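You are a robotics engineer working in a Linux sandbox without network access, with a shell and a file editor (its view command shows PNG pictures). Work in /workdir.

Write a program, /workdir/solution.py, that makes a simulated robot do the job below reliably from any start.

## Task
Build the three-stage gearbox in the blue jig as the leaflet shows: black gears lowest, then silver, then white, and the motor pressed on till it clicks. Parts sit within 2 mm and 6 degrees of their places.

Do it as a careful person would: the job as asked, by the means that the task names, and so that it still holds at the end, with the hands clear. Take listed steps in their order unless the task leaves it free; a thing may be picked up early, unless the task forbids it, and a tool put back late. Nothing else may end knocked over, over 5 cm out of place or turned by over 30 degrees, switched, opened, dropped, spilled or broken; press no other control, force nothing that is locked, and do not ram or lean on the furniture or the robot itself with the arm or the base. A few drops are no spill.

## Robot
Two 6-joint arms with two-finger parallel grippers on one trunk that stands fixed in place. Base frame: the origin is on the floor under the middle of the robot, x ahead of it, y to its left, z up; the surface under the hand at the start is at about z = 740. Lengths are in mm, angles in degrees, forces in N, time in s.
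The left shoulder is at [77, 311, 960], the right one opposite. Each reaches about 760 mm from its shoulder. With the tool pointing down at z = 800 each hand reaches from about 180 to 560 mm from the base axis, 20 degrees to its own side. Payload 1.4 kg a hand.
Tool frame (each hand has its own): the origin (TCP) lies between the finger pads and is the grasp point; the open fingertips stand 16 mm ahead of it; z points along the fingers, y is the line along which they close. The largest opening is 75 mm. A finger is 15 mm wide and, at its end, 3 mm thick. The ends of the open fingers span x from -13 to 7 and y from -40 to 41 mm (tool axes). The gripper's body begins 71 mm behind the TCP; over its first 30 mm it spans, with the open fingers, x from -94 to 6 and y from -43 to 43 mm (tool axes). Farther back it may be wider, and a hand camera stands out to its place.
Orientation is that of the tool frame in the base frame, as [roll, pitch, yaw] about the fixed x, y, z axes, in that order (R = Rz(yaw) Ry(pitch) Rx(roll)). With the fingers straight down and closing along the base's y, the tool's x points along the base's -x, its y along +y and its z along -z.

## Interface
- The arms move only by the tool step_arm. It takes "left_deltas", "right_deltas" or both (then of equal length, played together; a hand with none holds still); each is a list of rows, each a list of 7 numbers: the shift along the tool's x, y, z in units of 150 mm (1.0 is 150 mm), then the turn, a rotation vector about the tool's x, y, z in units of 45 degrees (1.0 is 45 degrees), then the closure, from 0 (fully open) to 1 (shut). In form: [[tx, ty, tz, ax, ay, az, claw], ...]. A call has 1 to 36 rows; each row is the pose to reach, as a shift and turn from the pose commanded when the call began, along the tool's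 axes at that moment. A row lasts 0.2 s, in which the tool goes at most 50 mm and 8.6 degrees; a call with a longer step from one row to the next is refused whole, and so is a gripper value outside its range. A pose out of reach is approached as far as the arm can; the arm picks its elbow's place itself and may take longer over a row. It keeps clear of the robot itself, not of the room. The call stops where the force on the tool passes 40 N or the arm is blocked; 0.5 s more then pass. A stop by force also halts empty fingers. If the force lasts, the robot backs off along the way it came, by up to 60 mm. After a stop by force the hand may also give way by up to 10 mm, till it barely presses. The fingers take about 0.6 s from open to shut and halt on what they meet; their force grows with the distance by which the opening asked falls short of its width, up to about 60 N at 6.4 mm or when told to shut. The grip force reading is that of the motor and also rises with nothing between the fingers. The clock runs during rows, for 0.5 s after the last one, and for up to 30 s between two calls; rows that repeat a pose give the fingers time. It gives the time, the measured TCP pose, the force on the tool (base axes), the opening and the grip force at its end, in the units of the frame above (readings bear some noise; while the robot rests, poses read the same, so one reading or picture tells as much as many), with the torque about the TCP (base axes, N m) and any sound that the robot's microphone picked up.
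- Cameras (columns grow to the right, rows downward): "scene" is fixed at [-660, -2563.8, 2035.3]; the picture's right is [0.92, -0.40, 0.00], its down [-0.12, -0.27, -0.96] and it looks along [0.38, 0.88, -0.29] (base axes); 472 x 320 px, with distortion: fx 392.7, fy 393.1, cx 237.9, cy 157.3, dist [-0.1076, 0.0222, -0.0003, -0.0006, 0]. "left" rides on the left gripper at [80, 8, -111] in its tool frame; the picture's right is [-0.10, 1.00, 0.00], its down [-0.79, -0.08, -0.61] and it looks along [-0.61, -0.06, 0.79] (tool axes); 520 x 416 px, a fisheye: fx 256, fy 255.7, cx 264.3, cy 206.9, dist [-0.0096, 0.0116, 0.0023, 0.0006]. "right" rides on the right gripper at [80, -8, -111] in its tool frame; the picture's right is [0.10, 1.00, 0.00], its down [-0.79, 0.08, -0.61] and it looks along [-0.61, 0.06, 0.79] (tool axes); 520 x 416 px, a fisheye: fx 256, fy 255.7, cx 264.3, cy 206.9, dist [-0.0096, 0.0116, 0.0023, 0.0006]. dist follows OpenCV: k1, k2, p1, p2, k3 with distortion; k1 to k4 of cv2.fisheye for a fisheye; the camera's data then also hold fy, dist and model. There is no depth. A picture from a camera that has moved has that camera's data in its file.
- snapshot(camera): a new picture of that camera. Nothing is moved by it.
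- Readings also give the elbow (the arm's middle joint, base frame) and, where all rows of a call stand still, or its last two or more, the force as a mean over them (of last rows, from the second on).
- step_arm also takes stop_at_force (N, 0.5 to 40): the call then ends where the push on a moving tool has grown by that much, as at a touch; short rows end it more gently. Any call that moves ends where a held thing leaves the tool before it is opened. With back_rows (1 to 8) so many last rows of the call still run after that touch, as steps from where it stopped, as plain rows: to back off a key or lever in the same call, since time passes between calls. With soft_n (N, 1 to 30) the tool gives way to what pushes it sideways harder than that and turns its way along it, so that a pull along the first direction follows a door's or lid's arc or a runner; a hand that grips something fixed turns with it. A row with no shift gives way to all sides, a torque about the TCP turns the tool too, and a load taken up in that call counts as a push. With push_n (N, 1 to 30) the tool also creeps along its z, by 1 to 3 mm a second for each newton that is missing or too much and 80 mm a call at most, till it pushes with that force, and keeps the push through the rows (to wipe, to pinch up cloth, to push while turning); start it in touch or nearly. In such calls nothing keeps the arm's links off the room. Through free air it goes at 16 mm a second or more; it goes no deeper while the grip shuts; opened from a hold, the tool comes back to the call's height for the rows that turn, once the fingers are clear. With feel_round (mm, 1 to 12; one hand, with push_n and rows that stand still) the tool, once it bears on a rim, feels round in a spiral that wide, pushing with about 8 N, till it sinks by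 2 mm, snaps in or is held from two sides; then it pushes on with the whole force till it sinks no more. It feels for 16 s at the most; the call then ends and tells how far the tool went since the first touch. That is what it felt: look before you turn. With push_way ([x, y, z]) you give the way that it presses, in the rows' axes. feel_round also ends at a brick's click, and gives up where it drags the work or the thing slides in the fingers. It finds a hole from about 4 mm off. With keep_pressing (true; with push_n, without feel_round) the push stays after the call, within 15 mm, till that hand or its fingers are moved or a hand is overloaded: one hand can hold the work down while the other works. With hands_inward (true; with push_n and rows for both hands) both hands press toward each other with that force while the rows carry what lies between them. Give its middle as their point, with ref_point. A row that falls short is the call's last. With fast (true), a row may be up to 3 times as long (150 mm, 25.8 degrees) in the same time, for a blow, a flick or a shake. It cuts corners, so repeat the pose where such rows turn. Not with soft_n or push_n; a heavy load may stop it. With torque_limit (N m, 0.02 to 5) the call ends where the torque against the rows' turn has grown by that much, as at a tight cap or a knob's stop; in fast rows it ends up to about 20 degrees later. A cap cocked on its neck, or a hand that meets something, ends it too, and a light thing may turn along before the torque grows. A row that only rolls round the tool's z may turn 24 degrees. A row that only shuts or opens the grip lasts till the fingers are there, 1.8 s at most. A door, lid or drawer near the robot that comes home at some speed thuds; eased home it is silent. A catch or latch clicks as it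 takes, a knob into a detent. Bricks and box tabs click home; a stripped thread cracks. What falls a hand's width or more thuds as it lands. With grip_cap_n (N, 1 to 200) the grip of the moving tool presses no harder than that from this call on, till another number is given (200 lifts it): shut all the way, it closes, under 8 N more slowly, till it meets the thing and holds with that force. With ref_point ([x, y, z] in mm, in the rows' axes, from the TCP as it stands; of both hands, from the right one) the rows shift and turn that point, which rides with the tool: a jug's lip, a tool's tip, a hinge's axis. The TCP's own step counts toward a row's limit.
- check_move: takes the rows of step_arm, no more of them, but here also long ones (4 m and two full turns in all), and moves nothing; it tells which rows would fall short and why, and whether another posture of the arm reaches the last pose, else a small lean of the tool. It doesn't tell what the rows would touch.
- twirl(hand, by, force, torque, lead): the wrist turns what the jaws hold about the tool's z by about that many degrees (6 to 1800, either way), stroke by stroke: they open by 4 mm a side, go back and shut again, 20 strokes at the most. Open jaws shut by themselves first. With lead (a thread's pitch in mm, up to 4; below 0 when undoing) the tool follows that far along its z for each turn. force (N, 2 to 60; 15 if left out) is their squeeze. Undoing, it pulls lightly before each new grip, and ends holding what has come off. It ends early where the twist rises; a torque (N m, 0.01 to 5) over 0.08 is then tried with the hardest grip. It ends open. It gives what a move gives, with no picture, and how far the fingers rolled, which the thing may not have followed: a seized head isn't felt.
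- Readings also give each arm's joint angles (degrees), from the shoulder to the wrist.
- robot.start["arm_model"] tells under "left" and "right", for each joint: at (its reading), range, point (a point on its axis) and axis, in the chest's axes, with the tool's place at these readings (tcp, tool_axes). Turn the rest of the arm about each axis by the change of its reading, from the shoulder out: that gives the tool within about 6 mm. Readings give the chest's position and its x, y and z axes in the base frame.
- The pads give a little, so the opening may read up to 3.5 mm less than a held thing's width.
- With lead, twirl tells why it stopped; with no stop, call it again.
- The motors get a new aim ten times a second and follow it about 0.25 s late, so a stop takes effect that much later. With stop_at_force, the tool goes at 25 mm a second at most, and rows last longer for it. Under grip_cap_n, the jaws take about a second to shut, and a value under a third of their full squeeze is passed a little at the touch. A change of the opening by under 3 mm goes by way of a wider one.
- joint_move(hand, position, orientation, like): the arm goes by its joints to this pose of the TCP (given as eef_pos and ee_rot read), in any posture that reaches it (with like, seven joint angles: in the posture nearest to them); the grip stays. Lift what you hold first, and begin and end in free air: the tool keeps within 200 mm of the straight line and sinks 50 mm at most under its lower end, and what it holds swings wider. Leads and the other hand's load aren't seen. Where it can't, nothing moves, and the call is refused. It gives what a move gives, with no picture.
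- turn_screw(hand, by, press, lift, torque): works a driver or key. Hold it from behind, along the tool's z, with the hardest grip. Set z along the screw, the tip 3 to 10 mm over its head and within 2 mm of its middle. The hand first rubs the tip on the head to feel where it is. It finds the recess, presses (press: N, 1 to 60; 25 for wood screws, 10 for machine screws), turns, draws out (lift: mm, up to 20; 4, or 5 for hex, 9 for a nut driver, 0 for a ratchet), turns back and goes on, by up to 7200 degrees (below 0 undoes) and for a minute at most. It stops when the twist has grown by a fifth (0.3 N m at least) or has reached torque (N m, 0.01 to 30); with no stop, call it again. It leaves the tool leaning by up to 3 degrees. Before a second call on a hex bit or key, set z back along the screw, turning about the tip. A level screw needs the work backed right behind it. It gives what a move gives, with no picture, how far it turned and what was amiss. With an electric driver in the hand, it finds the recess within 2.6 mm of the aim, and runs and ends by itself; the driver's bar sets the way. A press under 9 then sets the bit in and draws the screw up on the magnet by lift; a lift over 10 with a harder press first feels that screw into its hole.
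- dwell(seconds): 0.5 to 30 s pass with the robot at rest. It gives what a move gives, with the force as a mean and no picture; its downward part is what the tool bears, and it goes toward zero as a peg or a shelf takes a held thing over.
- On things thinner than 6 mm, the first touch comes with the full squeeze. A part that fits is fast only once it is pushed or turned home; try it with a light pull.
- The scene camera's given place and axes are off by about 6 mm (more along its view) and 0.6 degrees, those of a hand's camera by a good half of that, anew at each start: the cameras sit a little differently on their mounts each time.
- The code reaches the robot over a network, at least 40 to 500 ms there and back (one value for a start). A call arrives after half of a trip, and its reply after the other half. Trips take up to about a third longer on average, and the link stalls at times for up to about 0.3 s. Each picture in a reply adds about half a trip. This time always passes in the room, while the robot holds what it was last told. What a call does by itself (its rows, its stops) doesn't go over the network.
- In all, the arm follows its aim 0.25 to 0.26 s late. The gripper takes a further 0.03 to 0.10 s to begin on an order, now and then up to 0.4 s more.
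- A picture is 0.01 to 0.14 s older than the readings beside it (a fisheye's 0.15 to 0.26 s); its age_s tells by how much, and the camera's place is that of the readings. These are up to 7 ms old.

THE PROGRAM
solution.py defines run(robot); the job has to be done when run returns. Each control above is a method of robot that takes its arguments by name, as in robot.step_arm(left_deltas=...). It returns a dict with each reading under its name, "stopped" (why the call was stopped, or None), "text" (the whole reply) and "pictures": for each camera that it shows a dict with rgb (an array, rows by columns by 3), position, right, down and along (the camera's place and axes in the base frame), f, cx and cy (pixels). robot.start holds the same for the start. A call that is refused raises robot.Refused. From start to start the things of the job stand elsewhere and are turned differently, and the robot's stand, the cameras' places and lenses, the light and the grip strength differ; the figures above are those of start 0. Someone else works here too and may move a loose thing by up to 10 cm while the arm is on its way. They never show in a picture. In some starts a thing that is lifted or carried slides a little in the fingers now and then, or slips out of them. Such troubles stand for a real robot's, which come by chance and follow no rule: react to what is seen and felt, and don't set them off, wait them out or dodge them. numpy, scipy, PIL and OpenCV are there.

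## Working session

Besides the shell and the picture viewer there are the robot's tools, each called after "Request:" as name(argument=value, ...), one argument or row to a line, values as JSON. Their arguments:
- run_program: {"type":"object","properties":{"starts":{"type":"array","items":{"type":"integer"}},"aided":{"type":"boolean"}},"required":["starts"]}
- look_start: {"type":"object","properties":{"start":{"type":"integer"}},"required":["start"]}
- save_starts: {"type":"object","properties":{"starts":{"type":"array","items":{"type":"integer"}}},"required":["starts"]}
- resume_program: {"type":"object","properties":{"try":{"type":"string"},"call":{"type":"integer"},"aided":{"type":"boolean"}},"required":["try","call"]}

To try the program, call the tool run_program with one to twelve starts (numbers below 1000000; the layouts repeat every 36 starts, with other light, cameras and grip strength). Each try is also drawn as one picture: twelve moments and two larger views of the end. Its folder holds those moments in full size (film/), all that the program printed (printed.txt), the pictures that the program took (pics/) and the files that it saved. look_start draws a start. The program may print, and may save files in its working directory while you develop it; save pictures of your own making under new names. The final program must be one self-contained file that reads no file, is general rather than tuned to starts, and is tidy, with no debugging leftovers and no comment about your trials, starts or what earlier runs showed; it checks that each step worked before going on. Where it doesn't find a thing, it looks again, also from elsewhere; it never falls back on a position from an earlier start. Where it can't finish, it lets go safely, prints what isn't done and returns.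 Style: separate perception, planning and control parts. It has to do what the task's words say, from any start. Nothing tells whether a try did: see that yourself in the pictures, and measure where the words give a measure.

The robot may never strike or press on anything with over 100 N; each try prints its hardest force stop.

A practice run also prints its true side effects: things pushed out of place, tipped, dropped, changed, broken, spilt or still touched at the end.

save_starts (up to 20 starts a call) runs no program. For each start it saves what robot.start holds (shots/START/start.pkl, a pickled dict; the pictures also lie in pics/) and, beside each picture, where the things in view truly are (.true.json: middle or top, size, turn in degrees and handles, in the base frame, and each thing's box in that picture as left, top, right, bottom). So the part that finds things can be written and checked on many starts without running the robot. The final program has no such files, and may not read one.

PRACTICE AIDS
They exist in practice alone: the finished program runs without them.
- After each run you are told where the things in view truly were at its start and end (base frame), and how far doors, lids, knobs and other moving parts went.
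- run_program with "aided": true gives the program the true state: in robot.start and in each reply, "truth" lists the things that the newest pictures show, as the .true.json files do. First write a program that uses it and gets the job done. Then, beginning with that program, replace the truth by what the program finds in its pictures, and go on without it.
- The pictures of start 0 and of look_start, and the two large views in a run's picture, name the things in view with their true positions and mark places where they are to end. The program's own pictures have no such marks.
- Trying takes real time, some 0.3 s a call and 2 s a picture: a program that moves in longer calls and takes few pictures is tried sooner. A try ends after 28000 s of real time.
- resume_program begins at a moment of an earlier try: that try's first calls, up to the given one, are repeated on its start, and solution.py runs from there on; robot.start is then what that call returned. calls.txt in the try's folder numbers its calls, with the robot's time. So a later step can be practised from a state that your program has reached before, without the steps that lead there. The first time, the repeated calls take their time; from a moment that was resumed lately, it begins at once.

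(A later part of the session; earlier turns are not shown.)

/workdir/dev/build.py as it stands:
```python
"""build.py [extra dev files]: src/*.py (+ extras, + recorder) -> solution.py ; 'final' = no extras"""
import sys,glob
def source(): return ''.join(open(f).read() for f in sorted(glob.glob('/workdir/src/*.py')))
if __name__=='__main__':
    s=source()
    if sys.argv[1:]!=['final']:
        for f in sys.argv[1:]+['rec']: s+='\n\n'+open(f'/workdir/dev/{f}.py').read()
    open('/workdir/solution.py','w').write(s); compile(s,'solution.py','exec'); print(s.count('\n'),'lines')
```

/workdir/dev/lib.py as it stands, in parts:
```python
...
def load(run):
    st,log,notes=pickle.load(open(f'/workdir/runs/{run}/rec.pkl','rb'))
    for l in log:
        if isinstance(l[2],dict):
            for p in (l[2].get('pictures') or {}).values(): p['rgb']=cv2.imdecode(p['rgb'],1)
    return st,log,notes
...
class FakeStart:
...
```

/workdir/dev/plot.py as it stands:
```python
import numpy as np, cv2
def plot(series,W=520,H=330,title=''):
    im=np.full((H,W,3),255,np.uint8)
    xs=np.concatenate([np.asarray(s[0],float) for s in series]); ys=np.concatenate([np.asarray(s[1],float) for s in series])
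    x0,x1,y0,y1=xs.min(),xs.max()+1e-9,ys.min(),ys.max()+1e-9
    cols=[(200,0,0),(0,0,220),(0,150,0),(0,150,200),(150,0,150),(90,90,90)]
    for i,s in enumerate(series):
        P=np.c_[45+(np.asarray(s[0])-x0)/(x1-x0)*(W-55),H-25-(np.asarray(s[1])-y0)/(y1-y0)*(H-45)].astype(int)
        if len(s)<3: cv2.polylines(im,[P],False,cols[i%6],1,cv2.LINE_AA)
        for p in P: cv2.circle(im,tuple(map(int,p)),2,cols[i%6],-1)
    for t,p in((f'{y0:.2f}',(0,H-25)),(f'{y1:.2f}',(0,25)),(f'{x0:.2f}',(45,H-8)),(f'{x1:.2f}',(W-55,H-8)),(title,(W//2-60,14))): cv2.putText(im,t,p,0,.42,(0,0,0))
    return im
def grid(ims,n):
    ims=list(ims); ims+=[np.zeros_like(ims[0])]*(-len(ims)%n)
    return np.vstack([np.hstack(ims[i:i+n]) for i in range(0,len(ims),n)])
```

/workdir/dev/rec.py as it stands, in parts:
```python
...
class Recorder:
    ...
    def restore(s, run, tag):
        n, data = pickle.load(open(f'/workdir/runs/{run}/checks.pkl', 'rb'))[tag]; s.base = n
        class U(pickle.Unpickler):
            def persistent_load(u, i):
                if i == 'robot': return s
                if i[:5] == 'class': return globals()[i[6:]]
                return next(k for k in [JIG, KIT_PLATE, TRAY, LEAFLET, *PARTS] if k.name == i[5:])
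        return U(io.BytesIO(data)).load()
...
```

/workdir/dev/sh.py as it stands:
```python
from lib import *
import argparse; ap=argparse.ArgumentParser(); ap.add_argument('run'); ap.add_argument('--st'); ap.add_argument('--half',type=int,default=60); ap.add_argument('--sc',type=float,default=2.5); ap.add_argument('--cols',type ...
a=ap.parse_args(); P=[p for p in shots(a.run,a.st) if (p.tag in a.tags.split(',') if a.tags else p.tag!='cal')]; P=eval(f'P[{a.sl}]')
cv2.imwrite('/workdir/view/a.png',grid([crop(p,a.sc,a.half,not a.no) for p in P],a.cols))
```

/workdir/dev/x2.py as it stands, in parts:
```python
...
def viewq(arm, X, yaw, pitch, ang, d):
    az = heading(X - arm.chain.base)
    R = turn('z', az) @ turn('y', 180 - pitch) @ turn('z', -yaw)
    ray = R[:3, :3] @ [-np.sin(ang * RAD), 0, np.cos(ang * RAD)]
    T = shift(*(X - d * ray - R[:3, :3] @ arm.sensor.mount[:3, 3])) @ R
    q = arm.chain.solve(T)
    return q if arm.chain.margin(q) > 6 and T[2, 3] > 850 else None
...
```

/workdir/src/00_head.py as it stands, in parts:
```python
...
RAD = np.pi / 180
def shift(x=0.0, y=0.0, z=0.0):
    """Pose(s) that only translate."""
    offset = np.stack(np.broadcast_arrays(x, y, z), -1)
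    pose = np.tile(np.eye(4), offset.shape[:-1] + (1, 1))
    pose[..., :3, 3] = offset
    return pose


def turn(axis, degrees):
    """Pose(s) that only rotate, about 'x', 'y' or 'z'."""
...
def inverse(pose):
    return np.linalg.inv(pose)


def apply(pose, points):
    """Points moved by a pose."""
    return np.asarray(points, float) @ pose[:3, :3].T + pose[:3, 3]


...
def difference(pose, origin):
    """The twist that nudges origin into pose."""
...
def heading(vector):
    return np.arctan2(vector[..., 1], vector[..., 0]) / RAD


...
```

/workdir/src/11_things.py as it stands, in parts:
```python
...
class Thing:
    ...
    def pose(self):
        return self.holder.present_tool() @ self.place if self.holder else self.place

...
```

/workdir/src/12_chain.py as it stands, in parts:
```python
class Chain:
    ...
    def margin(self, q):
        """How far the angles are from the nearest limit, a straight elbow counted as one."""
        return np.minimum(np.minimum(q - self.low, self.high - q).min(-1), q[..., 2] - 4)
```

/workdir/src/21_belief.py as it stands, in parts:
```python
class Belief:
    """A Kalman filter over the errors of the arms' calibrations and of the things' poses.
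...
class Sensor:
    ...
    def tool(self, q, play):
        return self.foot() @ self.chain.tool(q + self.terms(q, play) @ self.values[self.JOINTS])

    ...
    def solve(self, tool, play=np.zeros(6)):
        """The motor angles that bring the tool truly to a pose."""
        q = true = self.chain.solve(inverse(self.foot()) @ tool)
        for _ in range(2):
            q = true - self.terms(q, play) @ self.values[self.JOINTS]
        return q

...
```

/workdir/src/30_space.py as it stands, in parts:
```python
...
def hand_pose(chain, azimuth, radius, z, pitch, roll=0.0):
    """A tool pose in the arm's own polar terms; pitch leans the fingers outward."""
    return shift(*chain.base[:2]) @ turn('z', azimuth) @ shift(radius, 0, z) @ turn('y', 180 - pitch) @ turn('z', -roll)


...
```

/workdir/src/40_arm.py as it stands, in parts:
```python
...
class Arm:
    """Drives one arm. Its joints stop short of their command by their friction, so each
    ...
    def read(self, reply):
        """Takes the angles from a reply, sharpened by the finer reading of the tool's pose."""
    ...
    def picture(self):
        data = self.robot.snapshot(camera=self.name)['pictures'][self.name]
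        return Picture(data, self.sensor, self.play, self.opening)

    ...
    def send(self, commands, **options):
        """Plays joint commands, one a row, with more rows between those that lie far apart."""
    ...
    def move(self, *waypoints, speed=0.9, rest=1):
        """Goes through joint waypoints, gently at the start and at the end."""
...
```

```bash
cd /workdir; grep -v "^   \(at\|over\|above\|e \|in hand\|press\)" runs/017_start14/printed.txt | cut -c1-130 | head -52; cd dev; python3 sh.py 017_start14 --st 013_start14 --half 65 --sc 1.85 --cols 6 --no --tags at,held,over,hover,down,left
```

```text
----
carrier right cost 58.9 0 13 0
   grip 41.7 31.9 [1.53 0.48 0.03 0.39 0.02 0.32]
   held carrier 0.68/3
    truth [474.0, -39.0, 783.0] [770.0, 795.0] -70.0 1 est [473.55 -39.16 771.03] 19.1 0.6
   hover jig 0.95/0 silver planet 0.37/2 silver planet 0.00/inf silver planet 0.55/2 silver ring 0.79/3 carrier 0.66/5
   down [ 3.49  0.97 -1.37  0.15 -0.5   0.  ] [-3.8 -0.1  1.4] [-0.11  1.12  0.05 -0.59 -0.57  0.65] None None
   down [-1.31 -1.75 -1.88 -0.26  0.09 -0.05] [-7.9 -3.  -1.4] [-0.16  0.96 -0.86 -1.22 -0.36  0.6 ] None None
   down 
    truth [478.0, -148.0, 833.0] [821.0, 845.0] -88.0 1 est [ 477.64 -147.81  821.31] 0.2 0.3
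   left jig 0.94/2 silver planet 0.49/5 silver planet 0.00/inf silver planet 0.50/1 silver ring 0.82/5 carrier 0.64/19
    truth [479.0, -148.0, 832.0] [820.0, 843.0] -88.0 0 est [ 478.14 -148.17  819.85] 1.9 0.3
  CHECK 13 395
----
white planet right cost 46.8 0 20 20
   grip 13.7 32.2 [-0.22 -0.45  1.21 -0.05  0.33 -0.36]
   held white planet 0.71/4
    truth [392.0, -326.0, 788.0] [783.0, 793.0] 1.0 0 est [ 392.44 -326.51  782.77] 1.2 0.6
   hover jig 0.94/1 silver planet 0.00/inf silver planet 0.68/1 silver ring 0.80/4 carrier 0.68/1 white planet 0.71/4
   down [ 0.32 -0.82 -5.04  0.    0.21 -0.1 ] [0.7 1.4 3.1] [-0.27  1.22  0.62 -0.64 -0.59 -0.55] None None
   down [ 0.16 -0.87 -3.12 -0.06  0.14 -0.12] [-0.3 -0.1  3.2] [-0.23  1.21  0.55 -0.82 -0.58 -0.54] None None
   down 
    truth [494.0, -147.0, 842.0] [837.0, 848.0] 22.0 2 est [ 494.04 -146.61  837.65] 22.2 0.6
   left jig 0.82/3 silver planet 0.00/inf silver planet 0.63/2 silver ring 0.82/4 carrier 0.57/2 white planet 0.75/6
    truth [494.0, -147.0, 839.0] [834.0, 844.0] 22.0 0 est [ 494.1  -147.2   835.35] 22.3 0.3
  CHECK 14 422
----
white planet right cost 21.7 10 20 240
   MOVED
white planet right cost 21.5 150 20 100
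   grip 13.5 31.3 [-0.68  0.71  1.61  0.21  0.31  0.55]
   held white planet 0.69/2
    truth [404.0, -254.0, 783.0] [778.0, 788.0] -148.0 1 est [ 404.48 -254.19  777.21] -147.9 0.2
   hover jig 0.98/2 silver planet 0.62/1 silver ring 0.80/3 carrier 0.72/3 white planet 0.71/2 white planet 0.70/2
   down [-0.59 -0.06 -4.71  0.03  0.28  0.04] [ 0.6 -1.   3.2] [ 0.18  1.12  0.76 -0.65  0.43  0.49] None None
   down [-0.13 -0.28 -1.9   0.06 -0.01  0.18] [-1.  -0.8  2.7] [ 0.12  0.95  1.08 -1.09 -0.66  0.29] None None
   down 
    truth [469.0, -134.0, 841.0] [835.0, 846.0] -138.0 2 est [ 469.8  -134.12  836.17] -137.8 0.4
   left jig 0.98/3 silver planet 0.67/1 silver ring 0.83/2 carrier 0.60/2 white planet 0.76/5 white planet 0.69/4
    truth [470.0, -134.0, 839.0] [834.0, 844.0] -138.0 0 est [ 469.57 -133.92  835.31] -137.6 0.4
  CHECK 15 452
----
white ring right cost 0.9 310 13 0
   grip 52.3 0.0 [  6.42  -0.57 -11.33   0.02  -0.99   0.66]
   held white ring 0.21/6
    truth [277.0, -354.0, 750.0] [740.0, 761.0] 69.0 0 est [ 278.39 -353.42  796.65] 68.5 0.7
   hover jig 0.92/3 silver ring 0.84/4 carrier 0.52/1 white planet 0.64/7 white planet 0.57/6 white ring 0.35/9
   down [ 0.73 -4.18 -7.13 -0.11  0.13 -0.59] [1.3 1.7 2.8] [-0.59  2.16  1.84 -3.51 -0.45 -0.45] None None
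   down [-1.44 -4.74 -4.77 -0.33  0.63 -0.9 ] [1.7 1.7 3.5] [-0.55  2.44  2.25 -3.68 -0.27 -0.08] None None
   down 
    truth [277.0, -354.0, 750.0] [740.0, 761.0] 69.0 0 est [ 477.95 -144.59  833.67] 91.1 0.7
   left jig 0.92/2 silver ring 0.90/3 carrier 0.60/2 white planet 0.70/5 white planet 0.75/5 white ring 0.42/9
```

View /workdir/view/a.png

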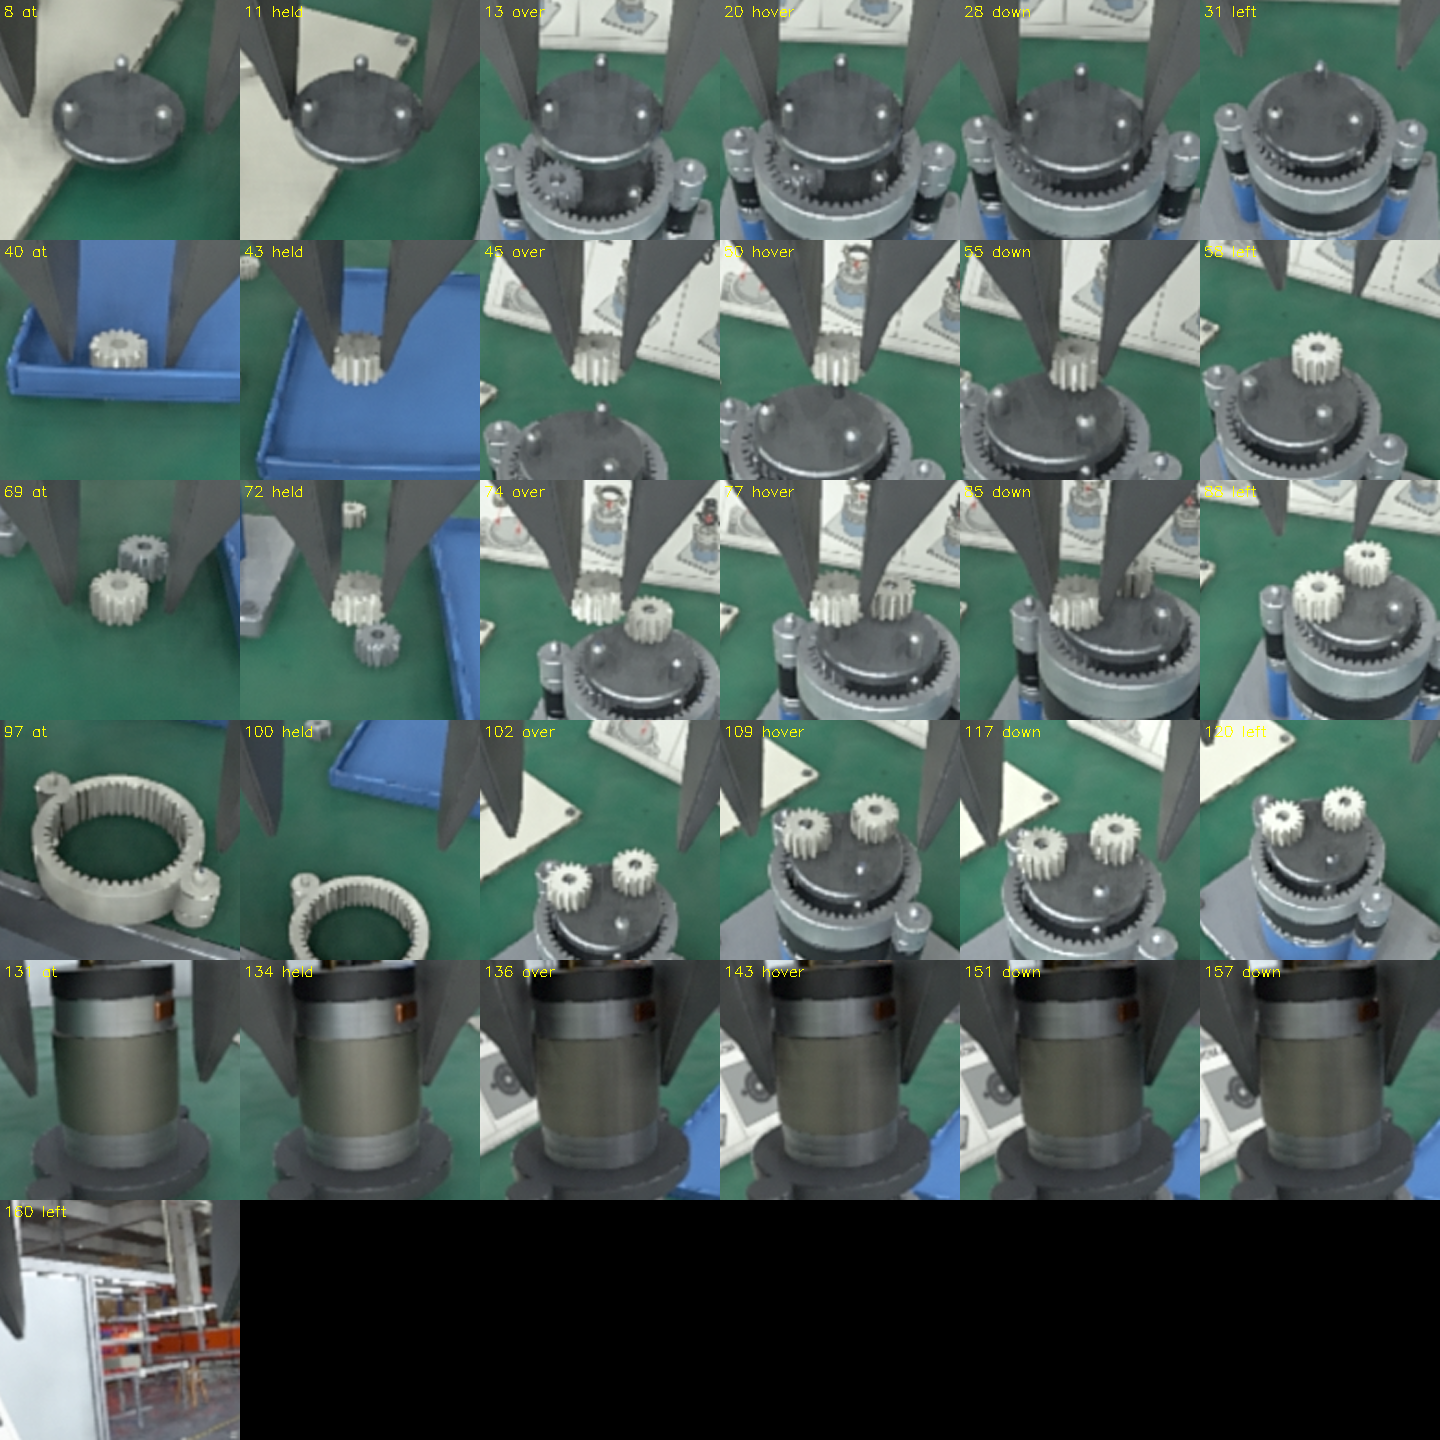

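```bash
cd /workdir/dev; cat > v2.py <<'EOF'
from lib import *
st,log,notes=pickle.load(open('/workdir/runs/017_start14/rec.pkl','rb'))
std=set(l.split(':')[0] for l in log[0][2]['text'].split('\n'))
for i,l in enumerate(log):
    if l[0]=='step_arm':
        ex=[x for x in l[2]['text'].split('\n') if x.split(':')[0] not in std and 'joints allow' not in x]
        if ex: print(i,ex)
for i in range(89,98):
    if log[i][0]=='step_arm': print(i,len(log[i][1]['right_deltas']),log[i][2]['right_eef_pos'],log[i][2]['right_ee_rot'],log[i][2]['right_force'],log[i][2]['right_joint angles'])
print(list(log[0][2].keys())); print(log[0][2]['text'][-200:])
EOF
python3 v2.py; grep -B1 -A12 "^white ring" ../runs/017_start14/printed.txt | head -8; grep -A6 "^motor" ../runs/017_start14/printed.txt
```

```text
9 ['left_mean force: [0.0, -0.12, -0.07]', 'right_mean force: [8.11, 4.85, -0.21]']
29 ['left_mean force: [-0.04, 0.35, 0.15]', 'right_mean force: [-0.26, 0.02, -0.14]']
41 ['left_mean force: [0.24, 0.02, 0.15]', 'right_mean force: [1.23, 0.11, 2.77]']
56 ['left_mean force: [0.14, 0.12, -0.13]', 'right_mean force: [-0.93, 0.38, 2.97]']
70 ['left_mean force: [0.02, -0.08, 0.18]', 'right_mean force: [-1.06, 0.27, 2.77]']
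86 ['left_mean force: [-0.01, -0.09, 0.03]', 'right_mean force: [-0.33, -0.65, 2.72]']
91 ["right hand out of reach, approached as far as the arm can: row 6 (row 6: the arm would meet the robot's body; short by 8.0 mm and 0.0 degrees)"]
92 ["right hand out of reach, approached as far as the arm can: row 2 (row 2: the arm would meet the robot's body; short by 4.0 mm and 0.0 degrees)"]
98 ['left_mean force: [-0.23, 0.07, -0.08]', 'right_mean force: [-0.94, 1.5, 3.2]']
118 ['left_mean force: [-0.05, 0.16, 0.18]', 'right_mean force: [-0.7, 0.35, 2.29]']
132 ['left_mean force: [-1.9, -0.2, 2.94]', 'right_mean force: [3.16, -5.92, 1.87]']
156 ['stops so far: 1', 'stopped in row 3 (left hand): the arm was blocked; the commanded pose is now the measured one']
158 ['left_mean force: [-2.85, 3.28, -0.17]', 'right_mean force: [0.08, 0.03, 0.07]', 'stops so far: 1']
159 ['stops so far: 1']
89 19 [275.9, -356.4, 792.7] [-178.9, 12.9, -159.3] [1.0, 0.1, 2.6] [-13.1, 4.6, 0.0, 146.7, 17.3, 83.8, -33.1]
91 9 [274.3, -355.7, 775.4] [-179.0, 12.9, -159.8] [-0.1, 0.0, 3.6] [-13.1, 8.3, 0.0, 148.4, 11.9, 83.8, -32.6]
92 3 [271.9, -355.3, 774.8] [-179.3, 12.5, -159.3] [0.7, 0.2, 3.1] [-13.2, 8.3, 0.0, 148.5, 12.3, 83.7, -33.1]
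93 3 [270.8, -355.1, 775.1] [-179.4, 12.4, -158.6] [0.6, 1.5, 3.9] [-13.2, 8.2, 0.0, 148.6, 12.6, 83.5, -33.9]
94 3 [269.4, -355.3, 773.1] [-179.6, 11.9, -159.6] [-0.6, 2.3, 3.7] [-13.2, 8.9, 0.0, 148.6, 12.4, 83.8, -33.0]
95 3 [270.4, -357.0, 773.5] [-178.9, 11.8, -158.8] [-0.4, 0.7, 2.7] [-13.2, 8.8, 0.0, 148.6, 12.2, 84.2, -33.7]
96 3 [269.5, -355.8, 773.4] [-179.3, 11.8, -160.5] [-1.1, 1.0, 2.5] [-13.2, 8.7, 0.0, 148.6, 12.3, 84.3, -32.1]
['stopped', 'text', 'clock', 'left_eef_pos', 'left_ee_rot', 'left_force', 'left_wrist_torque', 'left_gripper_width', 'left_finger_force', 'left_joint angles', 'left_elbow', 'right_eef_pos', 'right_ee_rot', 'right_force', 'right_wrist_torque', 'right_gripper_width', 'right_finger_force', 'right_joint angles', 'right_elbow', "right joints allow a turn about the tool's z of", 'chest position', 'chest axes', 'head pan, tilt', 'truth', 'pictures']
109.9]
right joints allow a turn about the tool's z of: [110.0, -130.0]
chest position: [-0.1, 0.0, 960.1]
chest axes: [[1.0, 0.0, 0.0], [0.0, 1.0, 0.0], [0.0, 0.0, 1.0]]
head pan, tilt: [-10.7, 60.3]
----
white ring right cost 0.9 310 13 0
   above white ring 0.86/1
   at grasp [  8.01  -1.5  -11.61  -0.05  -1.28   0.39]
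   at white ring 0.88/3
   grip 52.3 0.0 [  6.42  -0.57 -11.33   0.02  -0.99   0.66]
   held white ring 0.21/6
    truth [277.0, -354.0, 750.0] [740.0, 761.0] 69.0 0 est [ 278.39 -353.42  796.65] 68.5 0.7
motor left cost 16.0 40 41 180
   above motor 0.69/3
   at grasp [ 0.48 -0.27 -0.37  1.07 -0.29  0.52]
   at motor 0.64/1
   grip 37.1 52.2 [ 0.75 -0.38 -0.04  1.09 -0.34  0.52]
   held motor 0.70/4
    truth [644.0, 176.0, 783.0] [741.0, 825.0] -46.0 4 est [641.49 178.55 746.34] -45.5 4.4
```

```bash
cd /workdir
cat > dev/y.py <<'EOF'
def run(robot):
    s = robot.restore('013_start14', 0); a = s.arms[0]; rng = np.random.default_rng(0)
    def deltas(T): return [[*map(float, difference(p, np.eye(4)) / np.repeat([150, 45], 3)), 0.] for p in inverse(a.chain.tool(a.command)) @ T]
    a.move(a.chain.solve(hand_pose(a.chain, 0, 300, 900, 0)))
    for n in range(260):
        while True:
            T = shift(rng.uniform(170, 330), rng.uniform(-680, 200), rng.uniform(750, 800)) @ turn('z', rng.uniform(-160, 160)) @ turn('y', 180 - rng.uniform(-20, 30))
            if a.chain.margin(a.chain.solve(T)) > 3: break
        try: r = robot.check_move(right_deltas=deltas(T[None]))
        except robot.Refused as e: print(e); continue
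        robot.notes.append(('probe', T, r['text']))
        if n < 4: print(r)
    # resync test
    a.move(a.chain.solve(hand_pose(a.chain, 10, 380, 900, 13))); print('lag', a.command - a.q)
    T = a.chain.tool(a.command + (3, 3, -4, 3, 3, 3)); R = T[:3, :3]
    rpy = [np.arctan2(R[2, 1], R[2, 2]) / RAD, -np.arcsin(R[2, 0]) / RAD, np.arctan2(R[1, 0], R[0, 0]) / RAD]
    r = robot.joint_move(hand='right', position=T[:3, 3].tolist(), orientation=rpy); print(r['text'][-300:]); a.command = a.chain.solve(T); a.read(r); print('lag', a.command - a.q)
    for d in (4, -4, 4, -4): a.move(a.q + d); print('lag', a.command - a.q)
    # play test
    P = s.jig.pose[:3, 3] + (0, 0, 35); a.move(viewq(a, P, 0, 13, 22, 175))
    for j, steps in ((0, [2, 0, -.2, -.2, -.2, -.2, -.2, -.2, -.2, .2, .2, .2, .2, .2, .2, .2]), (3, [2.5, -.4, -.4, -.3, -.3, -.3, -.3, .4, .4, .3, .3, .3, .3]), (4, [2.5, -.4, -.4, -.3, -.3, -.3, -.3, .4, .4, .3, .3, .3, .3]), (1, [-4, 1, 1, .6, .6, .6, -1, -1, -.6, -.6, -.6])):
        for d in steps:
            a.send([a.command + d * np.eye(6)[j]] * 2); a.picture(); robot.notes.append(('play', j, a.command.copy(), a.q.copy(), len(robot.log) - 1))
EOF
python3 dev/build.py x2 y
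```

```text
1099 lines
```

Request:
resume_program(
  try="013_start14",
  call=25,
)

```text
start 14: the program ran to its end; ended at 121 s after 267 calls; force stops 0; side effects: none; picture: runs/018_start14/film.png
truly, at the start (base frame, mm): gear cover middle [391.0, -92.0, 759.0], turned 180.0 degrees; ball bearing middle [455.0, -546.0, 744.0], turned -111.0 degrees; output spindle middle [310.0, 154.0, 770.0], turned -158.0 degrees; black planet gear middle [592.0, -184.0, 745.0], turned -171.0 degrees; black planet gear middle [648.0, -420.0, 745.0], turned 30.0 degrees; black planet gear middle [529.0, -591.0, 745.0], turned -5.0 degrees; black ring gear middle [337.0, 5.0, 752.0], turned 80.0 degrees; planet carrier middle [292.0, -149.0, 752.0], turned -147.0 degrees; silver planet gear middle [624.0, -198.0, 745.0], turned -98.0 degrees; silver planet gear middle [557.0, -70.0, 745.0], turned 16.0 degrees; silver planet gear middle [681.0, -596.0, 745.0], turned 117.0 degrees; silver ring gear middle [312.0, -521.0, 750.0], turned -88.0 degrees; planet carrier middle [476.0, -38.0, 752.0], turned -70.0 degrees; white planet gear middle [435.0, -246.0, 745.0], turned -21.0 degrees; white planet gear middle [541.0, -235.0, 745.0], turned 7.0 degrees; white planet gear middle [389.0, -326.0, 749.0], turned 1.0 degrees
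truly, at the end (base frame, mm): gear cover middle [391.0, -92.0, 759.0], turned 180.0 degrees; ball bearing middle [455.0, -546.0, 744.0], turned -111.0 degrees; output spindle middle [310.0, 154.0, 770.0], turned -158.0 degrees; black planet gear middle [592.0, -184.0, 745.0], turned -171.0 degrees; black planet gear middle [648.0, -420.0, 745.0], turned 30.0 degrees; black planet gear middle [529.0, -591.0, 745.0], turned -5.0 degrees; black ring gear middle [337.0, 5.0, 752.0], turned 80.0 degrees; planet carrier middle [292.0, -149.0, 752.0], turned -147.0 degrees; silver planet gear middle [624.0, -198.0, 745.0], turned -98.0 degrees; silver planet gear middle [557.0, -70.0, 745.0], turned 16.0 degrees; silver planet gear middle [681.0, -596.0, 745.0], turned 117.0 degrees; planet carrier middle [476.0, -38.0, 752.0], turned -70.0 degrees; white planet gear middle [435.0, -246.0, 745.0], turned -21.0 degrees; white planet gear middle [541.0, -235.0, 745.0], turned 7.0 degrees; white planet gear middle [389.0, -326.0, 749.0], turned 1.0 degrees; white ring gear middle [277.0, -354.0, 750.0], turned 69.0 degrees
{'stopped': None, 'text': 'every row is in reach', 'every row is in reach': '', 'pictures': {}}
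{'stopped': None, 'text': 'every row is in reach', 'every row is in reach': '', 'pictures': {}}
{'stopped': None, 'text': 'every row is in reach', 'every row is in reach': '', 'pictures': {}}
{'stopped': None, 'text': 'every row is in reach', 'every row is in reach': '', 'pictures': {}}
lag [ 0.08  1.46 -1.47 -0.52 -0.24  0.23]
ue: [0.05, -0.04, 0.07]
right_gripper_width: 75.0
right_finger_force: 0.1
right_joint angles: [13.1, 26.0, 0.0, 90.6, 50.7, 91.4, 2.5]
right_elbow: [194.0, -270.0, 1197.5]
chest position: [-0.1, 0.0, 960.1]
chest axes: [[1.0, 0.0, 0.0], [0.0, 1.0, 0.0], [0.0, 0.0, 1.0]]
head pan, tilt: [-10.7, 60.3]
lag [ 0.31  1.19 -1.29  1.37  1.17  1.13]
lag [0.52 0.81 1.35 0.09 0.6  0.43]
lag [-0.35 -1.49 -0.57 -0.96 -0.6  -0.45]
lag [0.4  0.64 1.31 0.1  0.6  0.8 ]
lag [-0.16 -1.18 -0.95 -0.67 -0.45 -0.39]
Traceback (most recent call last):
  File "solution.py", line 1096, in run
    try: _run(r)
         ~~~~^^^
  File "solution.py", line 1056, in run
    P = s.jig.pose[:3, 3] + (0, 0, 35); a.move(viewq(a, P, 0, 13, 22, 175))
                                        ~~~~~~^^^^^^^^^^^^^^^^^^^^^^^^^^^^^
  File "solution.py", line 891, in move
    points = np.array([self.q, *waypoints])
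ValueError: setting an array element with a sequence. The requested array has an inhomogeneous shape after 1 dimensions. The detected shape was (2,) + inhomogeneous part.

calls 267 pics 0 real 110 cpu 1
```

```bash
cd /workdir; python3 - <<'EOF'
s=open('/workdir/dev/y.py').read()
i=s.index('    for n in range(260)'); j=s.index('    # play test')
s=s[:i]+s[j:]
s=s.replace("a.move(viewq(a, P, 0, 13, 22, 175))","a.move(a.chain.solve(hand_pose(a.chain, heading(P - a.chain.base), 455, 835, 13)))")
open('/workdir/dev/y.py','w').write(s)
EOF
python3 dev/build.py x2 y; cd dev; cat > v3.py <<'EOF'
from lib import *
import re
st,log,notes=pickle.load(open('/workdir/runs/018_start14/rec.pkl','rb')); st0=pickle.load(open('/workdir/runs/013_start14/rec.pkl','rb'))[0]; a=Arm(FakeStart(st0),'right',Belief())
bad=[n for n in notes if 'every row' not in n[2]]; print(len(notes),len(bad)); print(bad[0][2])
for n in sorted(bad,key=lambda n:n[1][1,3]):
    T=n[1]; print(T[:3,3].round(),'cam',apply(T,(82,-8,-115)).round(),'wrist',apply(T,(-44,0,-166)).round(),a.chain.solve(T).round(),re.findall(r"\((.*?)\)",n[2])[0][7:])
EOF
python3 v3.py
```

```text
1085 lines
260 71
right hand would fall short: row 1 (row 1: the arm would meet the robot's body; short by 35.0 mm and 26.0 degrees; no clear posture reaches the last pose from here; it does with the tool turned by [-2.0, 30.0, -1.0] degrees about the base axes)
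[ 184. -529.  775.] cam [  95. -450.  851.] wrist [ 169. -515.  945.] [-63.  10. 134.  15.  -6. -16.] the arm would meet the robot's body; short by 40.0 mm and 6.0 degrees; no clear posture reaches the last pose from here; it does with the tool turned by [1.0, 14.0, -4.0] degrees about the base axes
[ 177. -514.  755.] cam [ 106. -433.  846.] wrist [ 178. -516.  926.] [-61.  17. 132.  18.  -2.  -8.] the arm would meet the robot's body; short by 48.0 mm and 8.0 degrees; no clear posture reaches the last pose from here; it does with the tool turned by [12.0, 9.0, 0.0] degrees about the base axes
[ 230. -494.  770.] cam [ 106. -459.  830.] wrist [ 188. -479.  936.] [-55.   9. 141.   5. -17. -31.] the arm would meet the robot's body; short by 60.0 mm and 8.0 degrees; another posture of the arm reaches the last pose
[ 173. -472.  794.] cam [  84. -385.  860.] wrist [ 150. -446.  962.] [-58. -10. 149.  14.  -5.  -9.] the arm would meet the robot's body; short by 52.0 mm and 10.0 degrees; no clear posture reaches the last pose from here; it does with the tool turned by [2.0, 14.0, -5.0] degrees about the base axes
[ 182. -463.  779.] cam [  71. -398.  838.] wrist [ 145. -439.  945.] [-58.  -6. 153.   6. -12. -22.] the arm would meet the robot's body; short by 66.0 mm and 10.0 degrees; no clear posture reaches the last pose from here; it does with the tool turned by [-4.0, 28.0, -10.0] degrees about the base axes
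[ 189. -462.  790.] cam [  70. -437.  862.] wrist [ 163. -455.  960.] [-56.  -4. 144.  22. -15. -38.] the arm would meet the robot's body; short by 18.0 mm and 2.0 degrees; no clear posture reaches the last pose from here; it does with the tool turned by [-6.0, 13.0, -4.0] degrees about the base axes
[ 194. -433.  787.] cam [  82. -486.  856.] wrist [ 165. -444.  956.] [-54.  -2. 143.  33. -24. -74.] the arm would meet the robot's body; short by 29.0 mm and 4.0 degrees; no clear posture reaches the last pose from here; it does with the tool turned by [-11.0, 28.0, 0.0] degrees about the base axes
[ 195. -420.  799.] cam [ 287. -345.  875.] wrist [ 212. -407.  970.] [-35.   0. 136.  52.  21. 111.] the arm would meet the robot's body; short by 37.0 mm and 23.0 degrees; no clear posture reaches the last pose from here
[ 184. -412.  782.] cam [ 146. -309.  871.] wrist [ 184. -410.  954.] [-42.  -6. 147.  26.   8.  31.] the arm would meet the robot's body; short by 53.0 mm and 16.0 degrees; no clear posture reaches the last pose from here
[ 224. -380.  791.] cam [ 100. -356.  856.] wrist [ 188. -371.  959.] [-29. -17. 155.  15.  -7. -13.] the arm would meet the robot's body; short by 27.0 mm and 4.0 degrees; no clear posture reaches the last pose from here; it does with the tool turned by [4.0, 15.0, 0.0] degrees about the base axes
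[ 172. -359.  754.] cam [ 132. -416.  877.] wrist [ 212. -312.  914.] [ -5.   9. 149.  26.   5. -53.] the arm would meet the robot's body; short by 45.0 mm and 9.0 degrees; no clear posture reaches the last pose from here
[ 219. -351.  785.] cam [ 163. -274.  890.] wrist [ 232. -372.  955.] [-23.   0. 141.  34.   4.  36.] the arm would meet the robot's body; short by 4.0 mm and 1.0 degrees; no clear posture reaches the last pose from here; it does with the tool turned by [-8.0, 13.0, -2.0] degrees about the base axes
[ 237. -347.  756.] cam [ 140. -314.  853.] wrist [ 247. -351.  927.] [-15.   8. 143.  18.   2.   8.] the arm would meet the robot's body; short by 22.0 mm and 3.0 degrees; no clear posture reaches the last pose from here; it does with the tool turned by [-5.0, 14.0, -2.0] degrees about the base axes
[ 182. -346.  766.] cam [  88. -394.  861.] wrist [ 188. -344.  938.] [-19.  -8. 154.  24.  -8. -41.] the arm would meet the robot's body; short by 29.0 mm and 3.0 degrees; no clear posture reaches the last pose from here; it does with the tool turned by [-12.0, 28.0, 0.0] degrees about the base axes
[ 198. -339.  753.] cam [ 191. -387.  886.] wrist [ 225. -256.  901.] [ 15.  17. 143.  28.  13. -56.] the arm would meet the robot's body; short by 28.0 mm and 9.0 degrees; no clear posture reaches the last pose from here; it does with the tool turned by [-14.0, 26.0, -6.0] degrees about the base axes
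[ 197. -335.  788.] cam [ 101. -310.  888.] wrist [ 213. -341.  959.] [-15.  -9. 147.  32.   1.   4.] the arm would meet the robot's body; short by 23.0 mm and 2.0 degrees; no clear posture reaches the last pose from here; it does with the tool turned by [-6.0, 13.0, -2.0] degrees about the base axes
[ 197. -332.  796.] cam [ 106. -373.  896.] wrist [ 213. -326.  966.] [-10. -11. 147.  37.  -4. -29.] the arm would meet the robot's body; short by 5.0 mm and 0.0 degrees; no clear posture reaches the last pose from here; it does with the tool turned by [-13.0, 6.0, -2.0] degrees about the base axes
[ 223. -323.  793.] cam [ 106. -289.  865.] wrist [ 197. -314.  963.] [ -6. -20. 155.  22.   6.  13.] the arm would meet the robot's body; short by 22.0 mm and 4.0 degrees; no clear posture reaches the last pose from here; it does with the tool turned by [-6.0, 13.0, -4.0] degrees about the base axes
[ 202. -300.  776.] cam [ 209. -185.  858.] wrist [ 204. -287.  947.] [  5.  -5. 148.  41.  19. 104.] the arm would meet the robot's body; short by 33.0 mm and 16.0 degrees; no clear posture reaches the last pose from here
[ 217. -290.  757.] cam [ 129. -247.  859.] wrist [ 234. -299.  928.] [  0.   5. 146.  21.   4.  30.] the arm would meet the robot's body; short by 17.0 mm and 3.0 degrees; no clear posture reaches the last pose from here; it does with the tool turned by [-4.0, 14.0, -2.0] degrees about the base axes
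[ 194. -284.  790.] cam [ 183. -240.  924.] wrist [ 200. -375.  935.] [-28.   4. 144.  41. -15.  57.] the arm would meet the robot's body; short by 35.0 mm and 15.0 degrees; no clear posture reaches the last pose from here
[ 190. -276.  789.] cam [ 165. -351.  906.] wrist [ 210. -232.  954.] [ 24.  -3. 144.  40.   1. -41.] the arm would meet the robot's body; short by 33.0 mm and 10.0 degrees; no clear posture reaches the last pose from here
[ 296. -271.  787.] cam [ 180. -324.  848.] wrist [ 257. -286.  953.] [  4.  -1. 145.   8.  -8. -15.] the arm would meet the robot's body; short by 12.0 mm and 3.0 degrees; no clear posture reaches the last pose from here; it does with the tool turned by [-12.0, 7.0, -5.0] degrees about the base axes
[ 307. -269.  791.] cam [ 183. -294.  855.] wrist [ 269. -274.  959.] [  7.   0. 142.  10.  -0.  -1.] the arm would meet the robot's body; short by 6.0 mm and 1.0 degrees; no clear posture reaches the last pose from here; it does with the tool turned by [-11.0, 9.0, -5.0] degrees about the base axes
[ 218. -269.  768.] cam [ 205. -222.  901.] wrist [ 227. -355.  916.] [-18.  12. 142.  32. -14.  65.] the arm would meet the robot's body; short by 10.0 mm and 4.0 degrees; no clear posture reaches the last pose from here; it does with the tool turned by [-2.0, 14.0, 4.0] degrees about the base axes
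[ 220. -252.  794.] cam [ 283. -298.  912.] wrist [ 182. -220.  959.] [  33.   -9.  147.   41.    2. -105.] the arm would meet the robot's body; short by 35.0 mm and 26.0 degrees; no clear posture reaches the last pose from here; it does with the tool turned by [-2.0, 30.0, -1.0] degrees about the base axes
[ 182. -210.  758.] cam [ 196. -249.  894.] wrist [ 168. -116.  901.] [ 60.  24. 131.  40.  12. -37.] the arm would meet the robot's body; short by 60.0 mm and 25.0 degrees; no clear posture reaches the last pose from here
[ 180. -200.  761.] cam [ 137. -310.  839.] wrist [ 172. -217.  932.] [ 37.  -6. 157.  10. -10. -26.] the arm would meet the robot's body; short by 62.0 mm and 17.0 degrees; no clear posture reaches the last pose from here
[ 215. -198.  790.] cam [ 195. -130.  912.] wrist [ 224. -257.  951.] [ 15.  -1. 143.  38.  -5.  95.] the arm would meet the robot's body; short by 15.0 mm and 6.0 degrees; no clear posture reaches the last pose from here; it does with the tool turned by [-2.0, 15.0, 1.0] degrees about the base axes
[ 213. -182.  782.] cam [ 210. -140.  917.] wrist [ 203. -275.  926.] [ 10.   1. 152.  22. -18. 107.] the arm would meet the robot's body; short by 23.0 mm and 10.0 degrees; no clear posture reaches the last pose from here; it does with the tool turned by [3.0, 28.0, 9.0] degrees about the base axes
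[ 193. -176.  789.] cam [ 247. -284.  862.] wrist [ 202. -198.  959.] [ 36.  -4. 143.  36. -22. -76.] the arm would meet the robot's body; short by 41.0 mm and 19.0 degrees; no clear posture reaches the last pose from here
[ 173. -170.  760.] cam [ 221. -186.  892.] wrist [  98. -130.  909.] [ 77.  14. 144.  26.  14. -74.] the arm would meet the robot's body; short by 100.0 mm and 57.0 degrees; no clear posture reaches the last pose from here
[ 217. -156.  768.] cam [ 200. -255.  867.] wrist [ 221. -141.  939.] [ 45.  11. 134.  27.  -5. -31.] the arm would meet the robot's body; short by 19.0 mm and 6.0 degrees; no clear posture reaches the last pose from here; it does with the tool turned by [-8.0, 13.0, 2.0] degrees about the base axes
[ 172. -149.  755.] cam [ 241. -255.  818.] wrist [ 191. -183.  922.] [ 42.   8. 146.  20. -27. -76.] the arm would meet the robot's body; short by 77.0 mm and 33.0 degrees; no clear posture reaches the last pose from here
[ 190. -138.  764.] cam [ 139. -109.  892.] wrist [ 251. -183.  918.] [ 32.  18. 132.  34. -10.  68.] the arm would meet the robot's body; short by 13.0 mm and 2.0 degrees; no clear posture reaches the last pose from here; it does with the tool turned by [-12.0, 9.0, 3.0] degrees about the base axes
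[ 238. -134.  800.] cam [ 314. -180.  910.] wrist [ 210. -113.  968.] [ 51.   9. 126.  45.  -3. -92.] the arm would meet the robot's body; short by 22.0 mm and 13.0 degrees; no clear posture reaches the last pose from here; it does with the tool turned by [-2.0, 15.0, 1.0] degrees about the base axes
[ 170. -124.  765.] cam [ 125. -173.  890.] wrist [219. -81. 924.] [ 54.  25. 119.  44.  -2.  13.] the arm would meet the robot's body; short by 48.0 mm and 7.0 degrees; no clear posture reaches the last pose from here
[276. -99. 754.] cam [ 180. -155.  841.] wrist [ 271. -102.  926.] [ 43.  23. 122.  19.   5.  16.] the arm would meet the robot's body; short by 25.0 mm and 3.0 degrees; no clear posture reaches the last pose from here; it does with the tool turned by [-14.0, 5.0, -3.0] degrees about the base axes
[174. -94. 761.] cam [  72. -149.  842.] wrist [ 161. -100.  932.] [ 63.  11. 137.  16.  12.  37.] the arm would meet the robot's body; short by 57.0 mm and 5.0 degrees; no clear posture reaches the last pose from here
[215. -81. 764.] cam [ 244. -140.  889.] wrist [193. -18. 922.] [ 65.  31. 109.  47.   6. -44.] the arm would meet the robot's body; short by 41.0 mm and 15.0 degrees; no clear posture reaches the last pose from here
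[196. -73. 768.] cam [ 279. -151.  853.] wrist [202. -79. 939.] [ 57.  18. 124.  34. -17. -75.] the arm would meet the robot's body; short by 65.0 mm and 28.0 degrees; no clear posture reaches the last pose from here
[225. -71. 799.] cam [ 180. -186.  868.] wrist [212. -99. 968.] [ 53.   7. 131.  17.  -5. -11.] the arm would meet the robot's body; short by 16.0 mm and 4.0 degrees; no clear posture reaches the last pose from here; it does with the tool turned by [-5.0, 13.0, 5.0] degrees about the base axes
[248. -56. 766.] cam [ 293. -108.  890.] wrist [212.  -4. 926.] [ 63.  33. 104.  47.   6. -62.] the arm would meet the robot's body; short by 32.0 mm and 13.0 degrees; no clear posture reaches the last pose from here; it does with the tool turned by [-17.0, 24.0, -4.0] degrees about the base axes
[278. -53. 777.] cam [151. -38. 839.] wrist [237. -46. 944.] [ 55.  23. 115.  30.  26.  63.] the arm would meet the robot's body; short by 48.0 mm and 5.0 degrees; no clear posture reaches the last pose from here; it does with the tool turned by [3.0, 15.0, 0.0] degrees about the base axes
[172. -53. 786.] cam [ 108. -132.  884.] wrist [181. -43. 957.] [ 65.  17. 119.  34.   3.  18.] the arm would meet the robot's body; short by 70.0 mm and 10.0 degrees; no clear posture reaches the last pose from here
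[171. -45. 784.] cam [ 108. -133.  875.] wrist [172. -44. 956.] [ 66.  16. 122.  28.   4.  16.] the arm would meet the robot's body; short by 79.0 mm and 12.0 degrees; no clear posture reaches the last pose from here
[184. -31. 793.] cam [ 244. -103.  900.] wrist [168.  -8. 962.] [ 70.  22. 110.  45.  -5. -55.] the arm would meet the robot's body; short by 77.0 mm and 28.0 degrees; no clear posture reaches the last pose from here
[251. -17. 796.] cam [130.  -9. 869.] wrist [226. -14. 966.] [ 60.  24. 106.  41.  21.  66.] the arm would meet the robot's body; short by 7.0 mm and 1.0 degrees; no clear posture reaches the last pose from here; it does with the tool turned by [-8.0, 12.0, -4.0] degrees about the base axes
[214. -15. 772.] cam [294. -44. 885.] wrist [178.   2. 939.] [ 69.  29. 107.  45.  -1. -86.] the arm would meet the robot's body; short by 90.0 mm and 40.0 degrees; no clear posture reaches the last pose from here
[220. -14. 764.] cam [225. -55. 900.] wrist [227.  81. 907.] [ 66.  53.  71.  74.   6. -18.] the arm would meet the robot's body; short by 16.0 mm and 4.0 degrees; no clear posture reaches the last pose from here; it does with the tool turned by [-10.0, 11.0, -3.0] degrees about the base axes
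[260.  -4. 774.] cam [302. -52. 900.] wrist [220.  52. 931.] [ 66.  41.  87.  57.   8. -59.] the arm would meet the robot's body; short by 22.0 mm and 9.0 degrees; no clear posture reaches the last pose from here; it does with the tool turned by [-8.0, 12.0, -2.0] degrees about the base axes
[210.  -0. 788.] cam [236. -47. 919.] wrist [181.  75. 939.] [ 72.  43.  81.  66.   8. -38.] the arm would meet the robot's body; short by 58.0 mm and 18.0 degrees; no clear posture reaches the last pose from here
[177.   3. 766.] cam [286. -65. 826.] wrist [212. -22. 932.] [ 61.  28. 110.  38. -29. -82.] the arm would meet the robot's body; short by 89.0 mm and 35.0 degrees; no clear posture reaches the last pose from here
[209.  28. 792.] cam [109.  90. 871.] wrist [195.  38. 963.] [ 68.  33.  92.  60.  20. 105.] the arm would meet the robot's body; short by 26.0 mm and 3.0 degrees; no clear posture reaches the last pose from here; it does with the tool turned by [-2.0, 14.0, -4.0] degrees about the base axes
[216.  28. 759.] cam [128.  87. 853.] wrist [220.  24. 931.] [ 64.  36.  95.  51.  13. 102.] the arm would meet the robot's body; short by 42.0 mm and 5.0 degrees; no clear posture reaches the last pose from here; it does with the tool turned by [9.0, 12.0, 0.0] degrees about the base axes
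[236.  40. 781.] cam [307.   4. 898.] wrist [196.  66. 946.] [ 70.  39.  87.  55.   1. -77.] the arm would meet the robot's body; short by 78.0 mm and 30.0 degrees; no clear posture reaches the last pose from here; it does with the tool turned by [-6.0, 29.0, -1.0] degrees about the base axes
[172.  48. 775.] cam [ 75.  76. 874.] wrist [185.  43. 946.] [70. 34. 94. 51. 10. 90.] the arm would meet the robot's body; short by 57.0 mm and 4.0 degrees; no clear posture reaches the last pose from here
[272.  60. 764.] cam [150.  38. 833.] wrist [241.  57. 933.] [63. 39. 90. 36. 21. 54.] the arm would meet the robot's body; short by 75.0 mm and 5.0 degrees; no clear posture reaches the last pose from here; it does with the tool turned by [-22.0, 19.0, -9.0] degrees about the base axes
[212.  79. 764.] cam [163.  -6. 865.] wrist [223.  95. 934.] [68. 45. 79. 48.  2. 12.] the arm would meet the robot's body; short by 29.0 mm and 4.0 degrees; no clear posture reaches the last pose from here; it does with the tool turned by [-3.0, 15.0, 2.0] degrees about the base axes
[233.  89. 774.] cam [315.   9. 857.] wrist [240.  81. 945.] [ 65.  43.  80.  50. -17. -66.] the arm would meet the robot's body; short by 39.0 mm and 12.0 degrees; no clear posture reaches the last pose from here; it does with the tool turned by [1.0, 15.0, 3.0] degrees about the base axes
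[170. 103. 767.] cam [ 76.  21. 832.] wrist [142.  82. 935.] [78. 36. 96. 27. 17. 37.] the arm would meet the robot's body; short by 114.0 mm and 11.0 degrees; no clear posture reaches the last pose from here
[266. 104. 777.] cam [154. 117. 862.] wrist [259. 106. 948.] [64. 49. 67. 59. 17. 74.] the arm would meet the robot's body; short by 27.0 mm and 1.0 degrees; no clear posture reaches the last pose from here; it does with the tool turned by [-8.0, 12.0, -3.0] degrees about the base axes
[277. 112. 763.] cam [319. 104. 897.] wrist [190. 148. 907.] [ 74.  59.  59.  64.  18. -84.] the arm would meet the robot's body; short by 52.0 mm and 19.0 degrees; no clear posture reaches the last pose from here; it does with the tool turned by [11.0, 28.0, 0.0] degrees about the base axes
[206. 119. 789.] cam [ 82. 148. 851.] wrist [167. 131. 956.] [76. 48. 67. 67. 28. 93.] the arm would meet the robot's body; short by 58.0 mm and 4.0 degrees; no clear posture reaches the last pose from here; it does with the tool turned by [-6.0, 13.0, -5.0] degrees about the base axes
[215. 136. 771.] cam [129. 190. 869.] wrist [225. 128. 942.] [ 69.  53.  60.  69.  10. 106.] the arm would meet the robot's body; short by 8.0 mm and 1.0 degrees; no clear posture reaches the last pose from here; it does with the tool turned by [-2.0, 15.0, -2.0] degrees about the base axes
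[231. 137. 769.] cam [330. 101. 863.] wrist [225. 139. 941.] [ 69.  55.  58.  66. -13. -86.] the arm would meet the robot's body; short by 72.0 mm and 24.0 degrees; no clear posture reaches the last pose from here; it does with the tool turned by [12.0, 27.0, 0.0] degrees about the base axes
[202. 138. 760.] cam [110.  97. 859.] wrist [216. 143. 931.] [71. 54. 61. 58.  8. 50.] the arm would meet the robot's body; short by 39.0 mm and 2.0 degrees; no clear posture reaches the last pose from here; it does with the tool turned by [-13.0, 6.0, -2.0] degrees about the base axes
[172. 140. 766.] cam [222.  23. 829.] wrist [185. 103. 933.] [ 73.  41.  87.  29. -16. -34.] the arm would meet the robot's body; short by 142.0 mm and 32.0 degrees; no clear posture reaches the last pose from here
[251. 162. 794.] cam [303. 133. 923.] wrist [191. 206. 949.] [ 75.  76.  14.  94.  10. -67.] the arm would meet the robot's body; short by 83.0 mm and 25.0 degrees; no clear posture reaches the last pose from here; it does with the tool turned by [18.0, 24.0, 0.0] degrees about the base axes
[266. 167. 754.] cam [154. 159. 839.] wrist [259. 167. 925.] [67. 64. 43. 66. 16. 66.] the arm would meet the robot's body; short by 78.0 mm and 3.0 degrees; no clear posture reaches the last pose from here; it does with the tool turned by [0.0, 15.0, 0.0] degrees about the base axes
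[199. 167. 790.] cam [ 82. 172. 869.] wrist [182. 169. 961.] [75. 56. 51. 70. 20. 81.] the arm would meet the robot's body; short by 10.0 mm and 0.0 degrees; no clear posture reaches the last pose from here; it does with the tool turned by [-9.0, 12.0, -4.0] degrees about the base axes
```

Request:
resume_program(
  try="013_start14",
  call=25,
)

```text
start 14: the program ran to its end; ended at 138 s after 108 calls; force stops 0; side effects: none; picture: runs/019_start14/film.png
truly, at the start (base frame, mm): gear cover middle [391.0, -92.0, 759.0], turned 180.0 degrees; ball bearing middle [455.0, -546.0, 744.0], turned -111.0 degrees; output spindle middle [310.0, 154.0, 770.0], turned -158.0 degrees; black planet gear middle [592.0, -184.0, 745.0], turned -171.0 degrees; black planet gear middle [648.0, -420.0, 745.0], turned 30.0 degrees; black planet gear middle [529.0, -591.0, 745.0], turned -5.0 degrees; black ring gear middle [337.0, 5.0, 752.0], turned 80.0 degrees; planet carrier middle [292.0, -149.0, 752.0], turned -147.0 degrees; silver planet gear middle [624.0, -198.0, 745.0], turned -98.0 degrees; silver planet gear middle [557.0, -70.0, 745.0], turned 16.0 degrees; silver planet gear middle [681.0, -596.0, 745.0], turned 117.0 degrees; silver ring gear middle [312.0, -521.0, 750.0], turned -88.0 degrees; planet carrier middle [476.0, -38.0, 752.0], turned -70.0 degrees; white planet gear middle [435.0, -246.0, 745.0], turned -21.0 degrees; white planet gear middle [541.0, -235.0, 745.0], turned 7.0 degrees; white planet gear middle [389.0, -326.0, 749.0], turned 1.0 degrees
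truly, at the end (base frame, mm): gear cover middle [391.0, -92.0, 759.0], turned 180.0 degrees; output spindle middle [310.0, 154.0, 770.0], turned -158.0 degrees; black planet gear middle [592.0, -184.0, 745.0], turned -171.0 degrees; black planet gear middle [648.0, -420.0, 745.0], turned 30.0 degrees; black ring gear middle [337.0, 5.0, 752.0], turned 80.0 degrees; planet carrier middle [292.0, -149.0, 752.0], turned -147.0 degrees; silver planet gear middle [624.0, -198.0, 745.0], turned -98.0 degrees; silver planet gear middle [557.0, -70.0, 745.0], turned 16.0 degrees; silver ring gear middle [312.0, -521.0, 750.0], turned -88.0 degrees; planet carrier middle [476.0, -38.0, 752.0], turned -70.0 degrees; white planet gear middle [435.0, -246.0, 745.0], turned -21.0 degrees; white planet gear middle [541.0, -235.0, 745.0], turned 7.0 degrees; white planet gear middle [389.0, -326.0, 749.0], turned 1.0 degrees; white ring gear middle [277.0, -354.0, 750.0], turned 69.0 degrees; geared motor middle [659.0, 173.0, 778.0], turned -46.0 degrees; gear tray middle [462.0, -387.0, 746.0], turned -86.0 degrees
calls 108 pics 53 real 152 cpu 2
```

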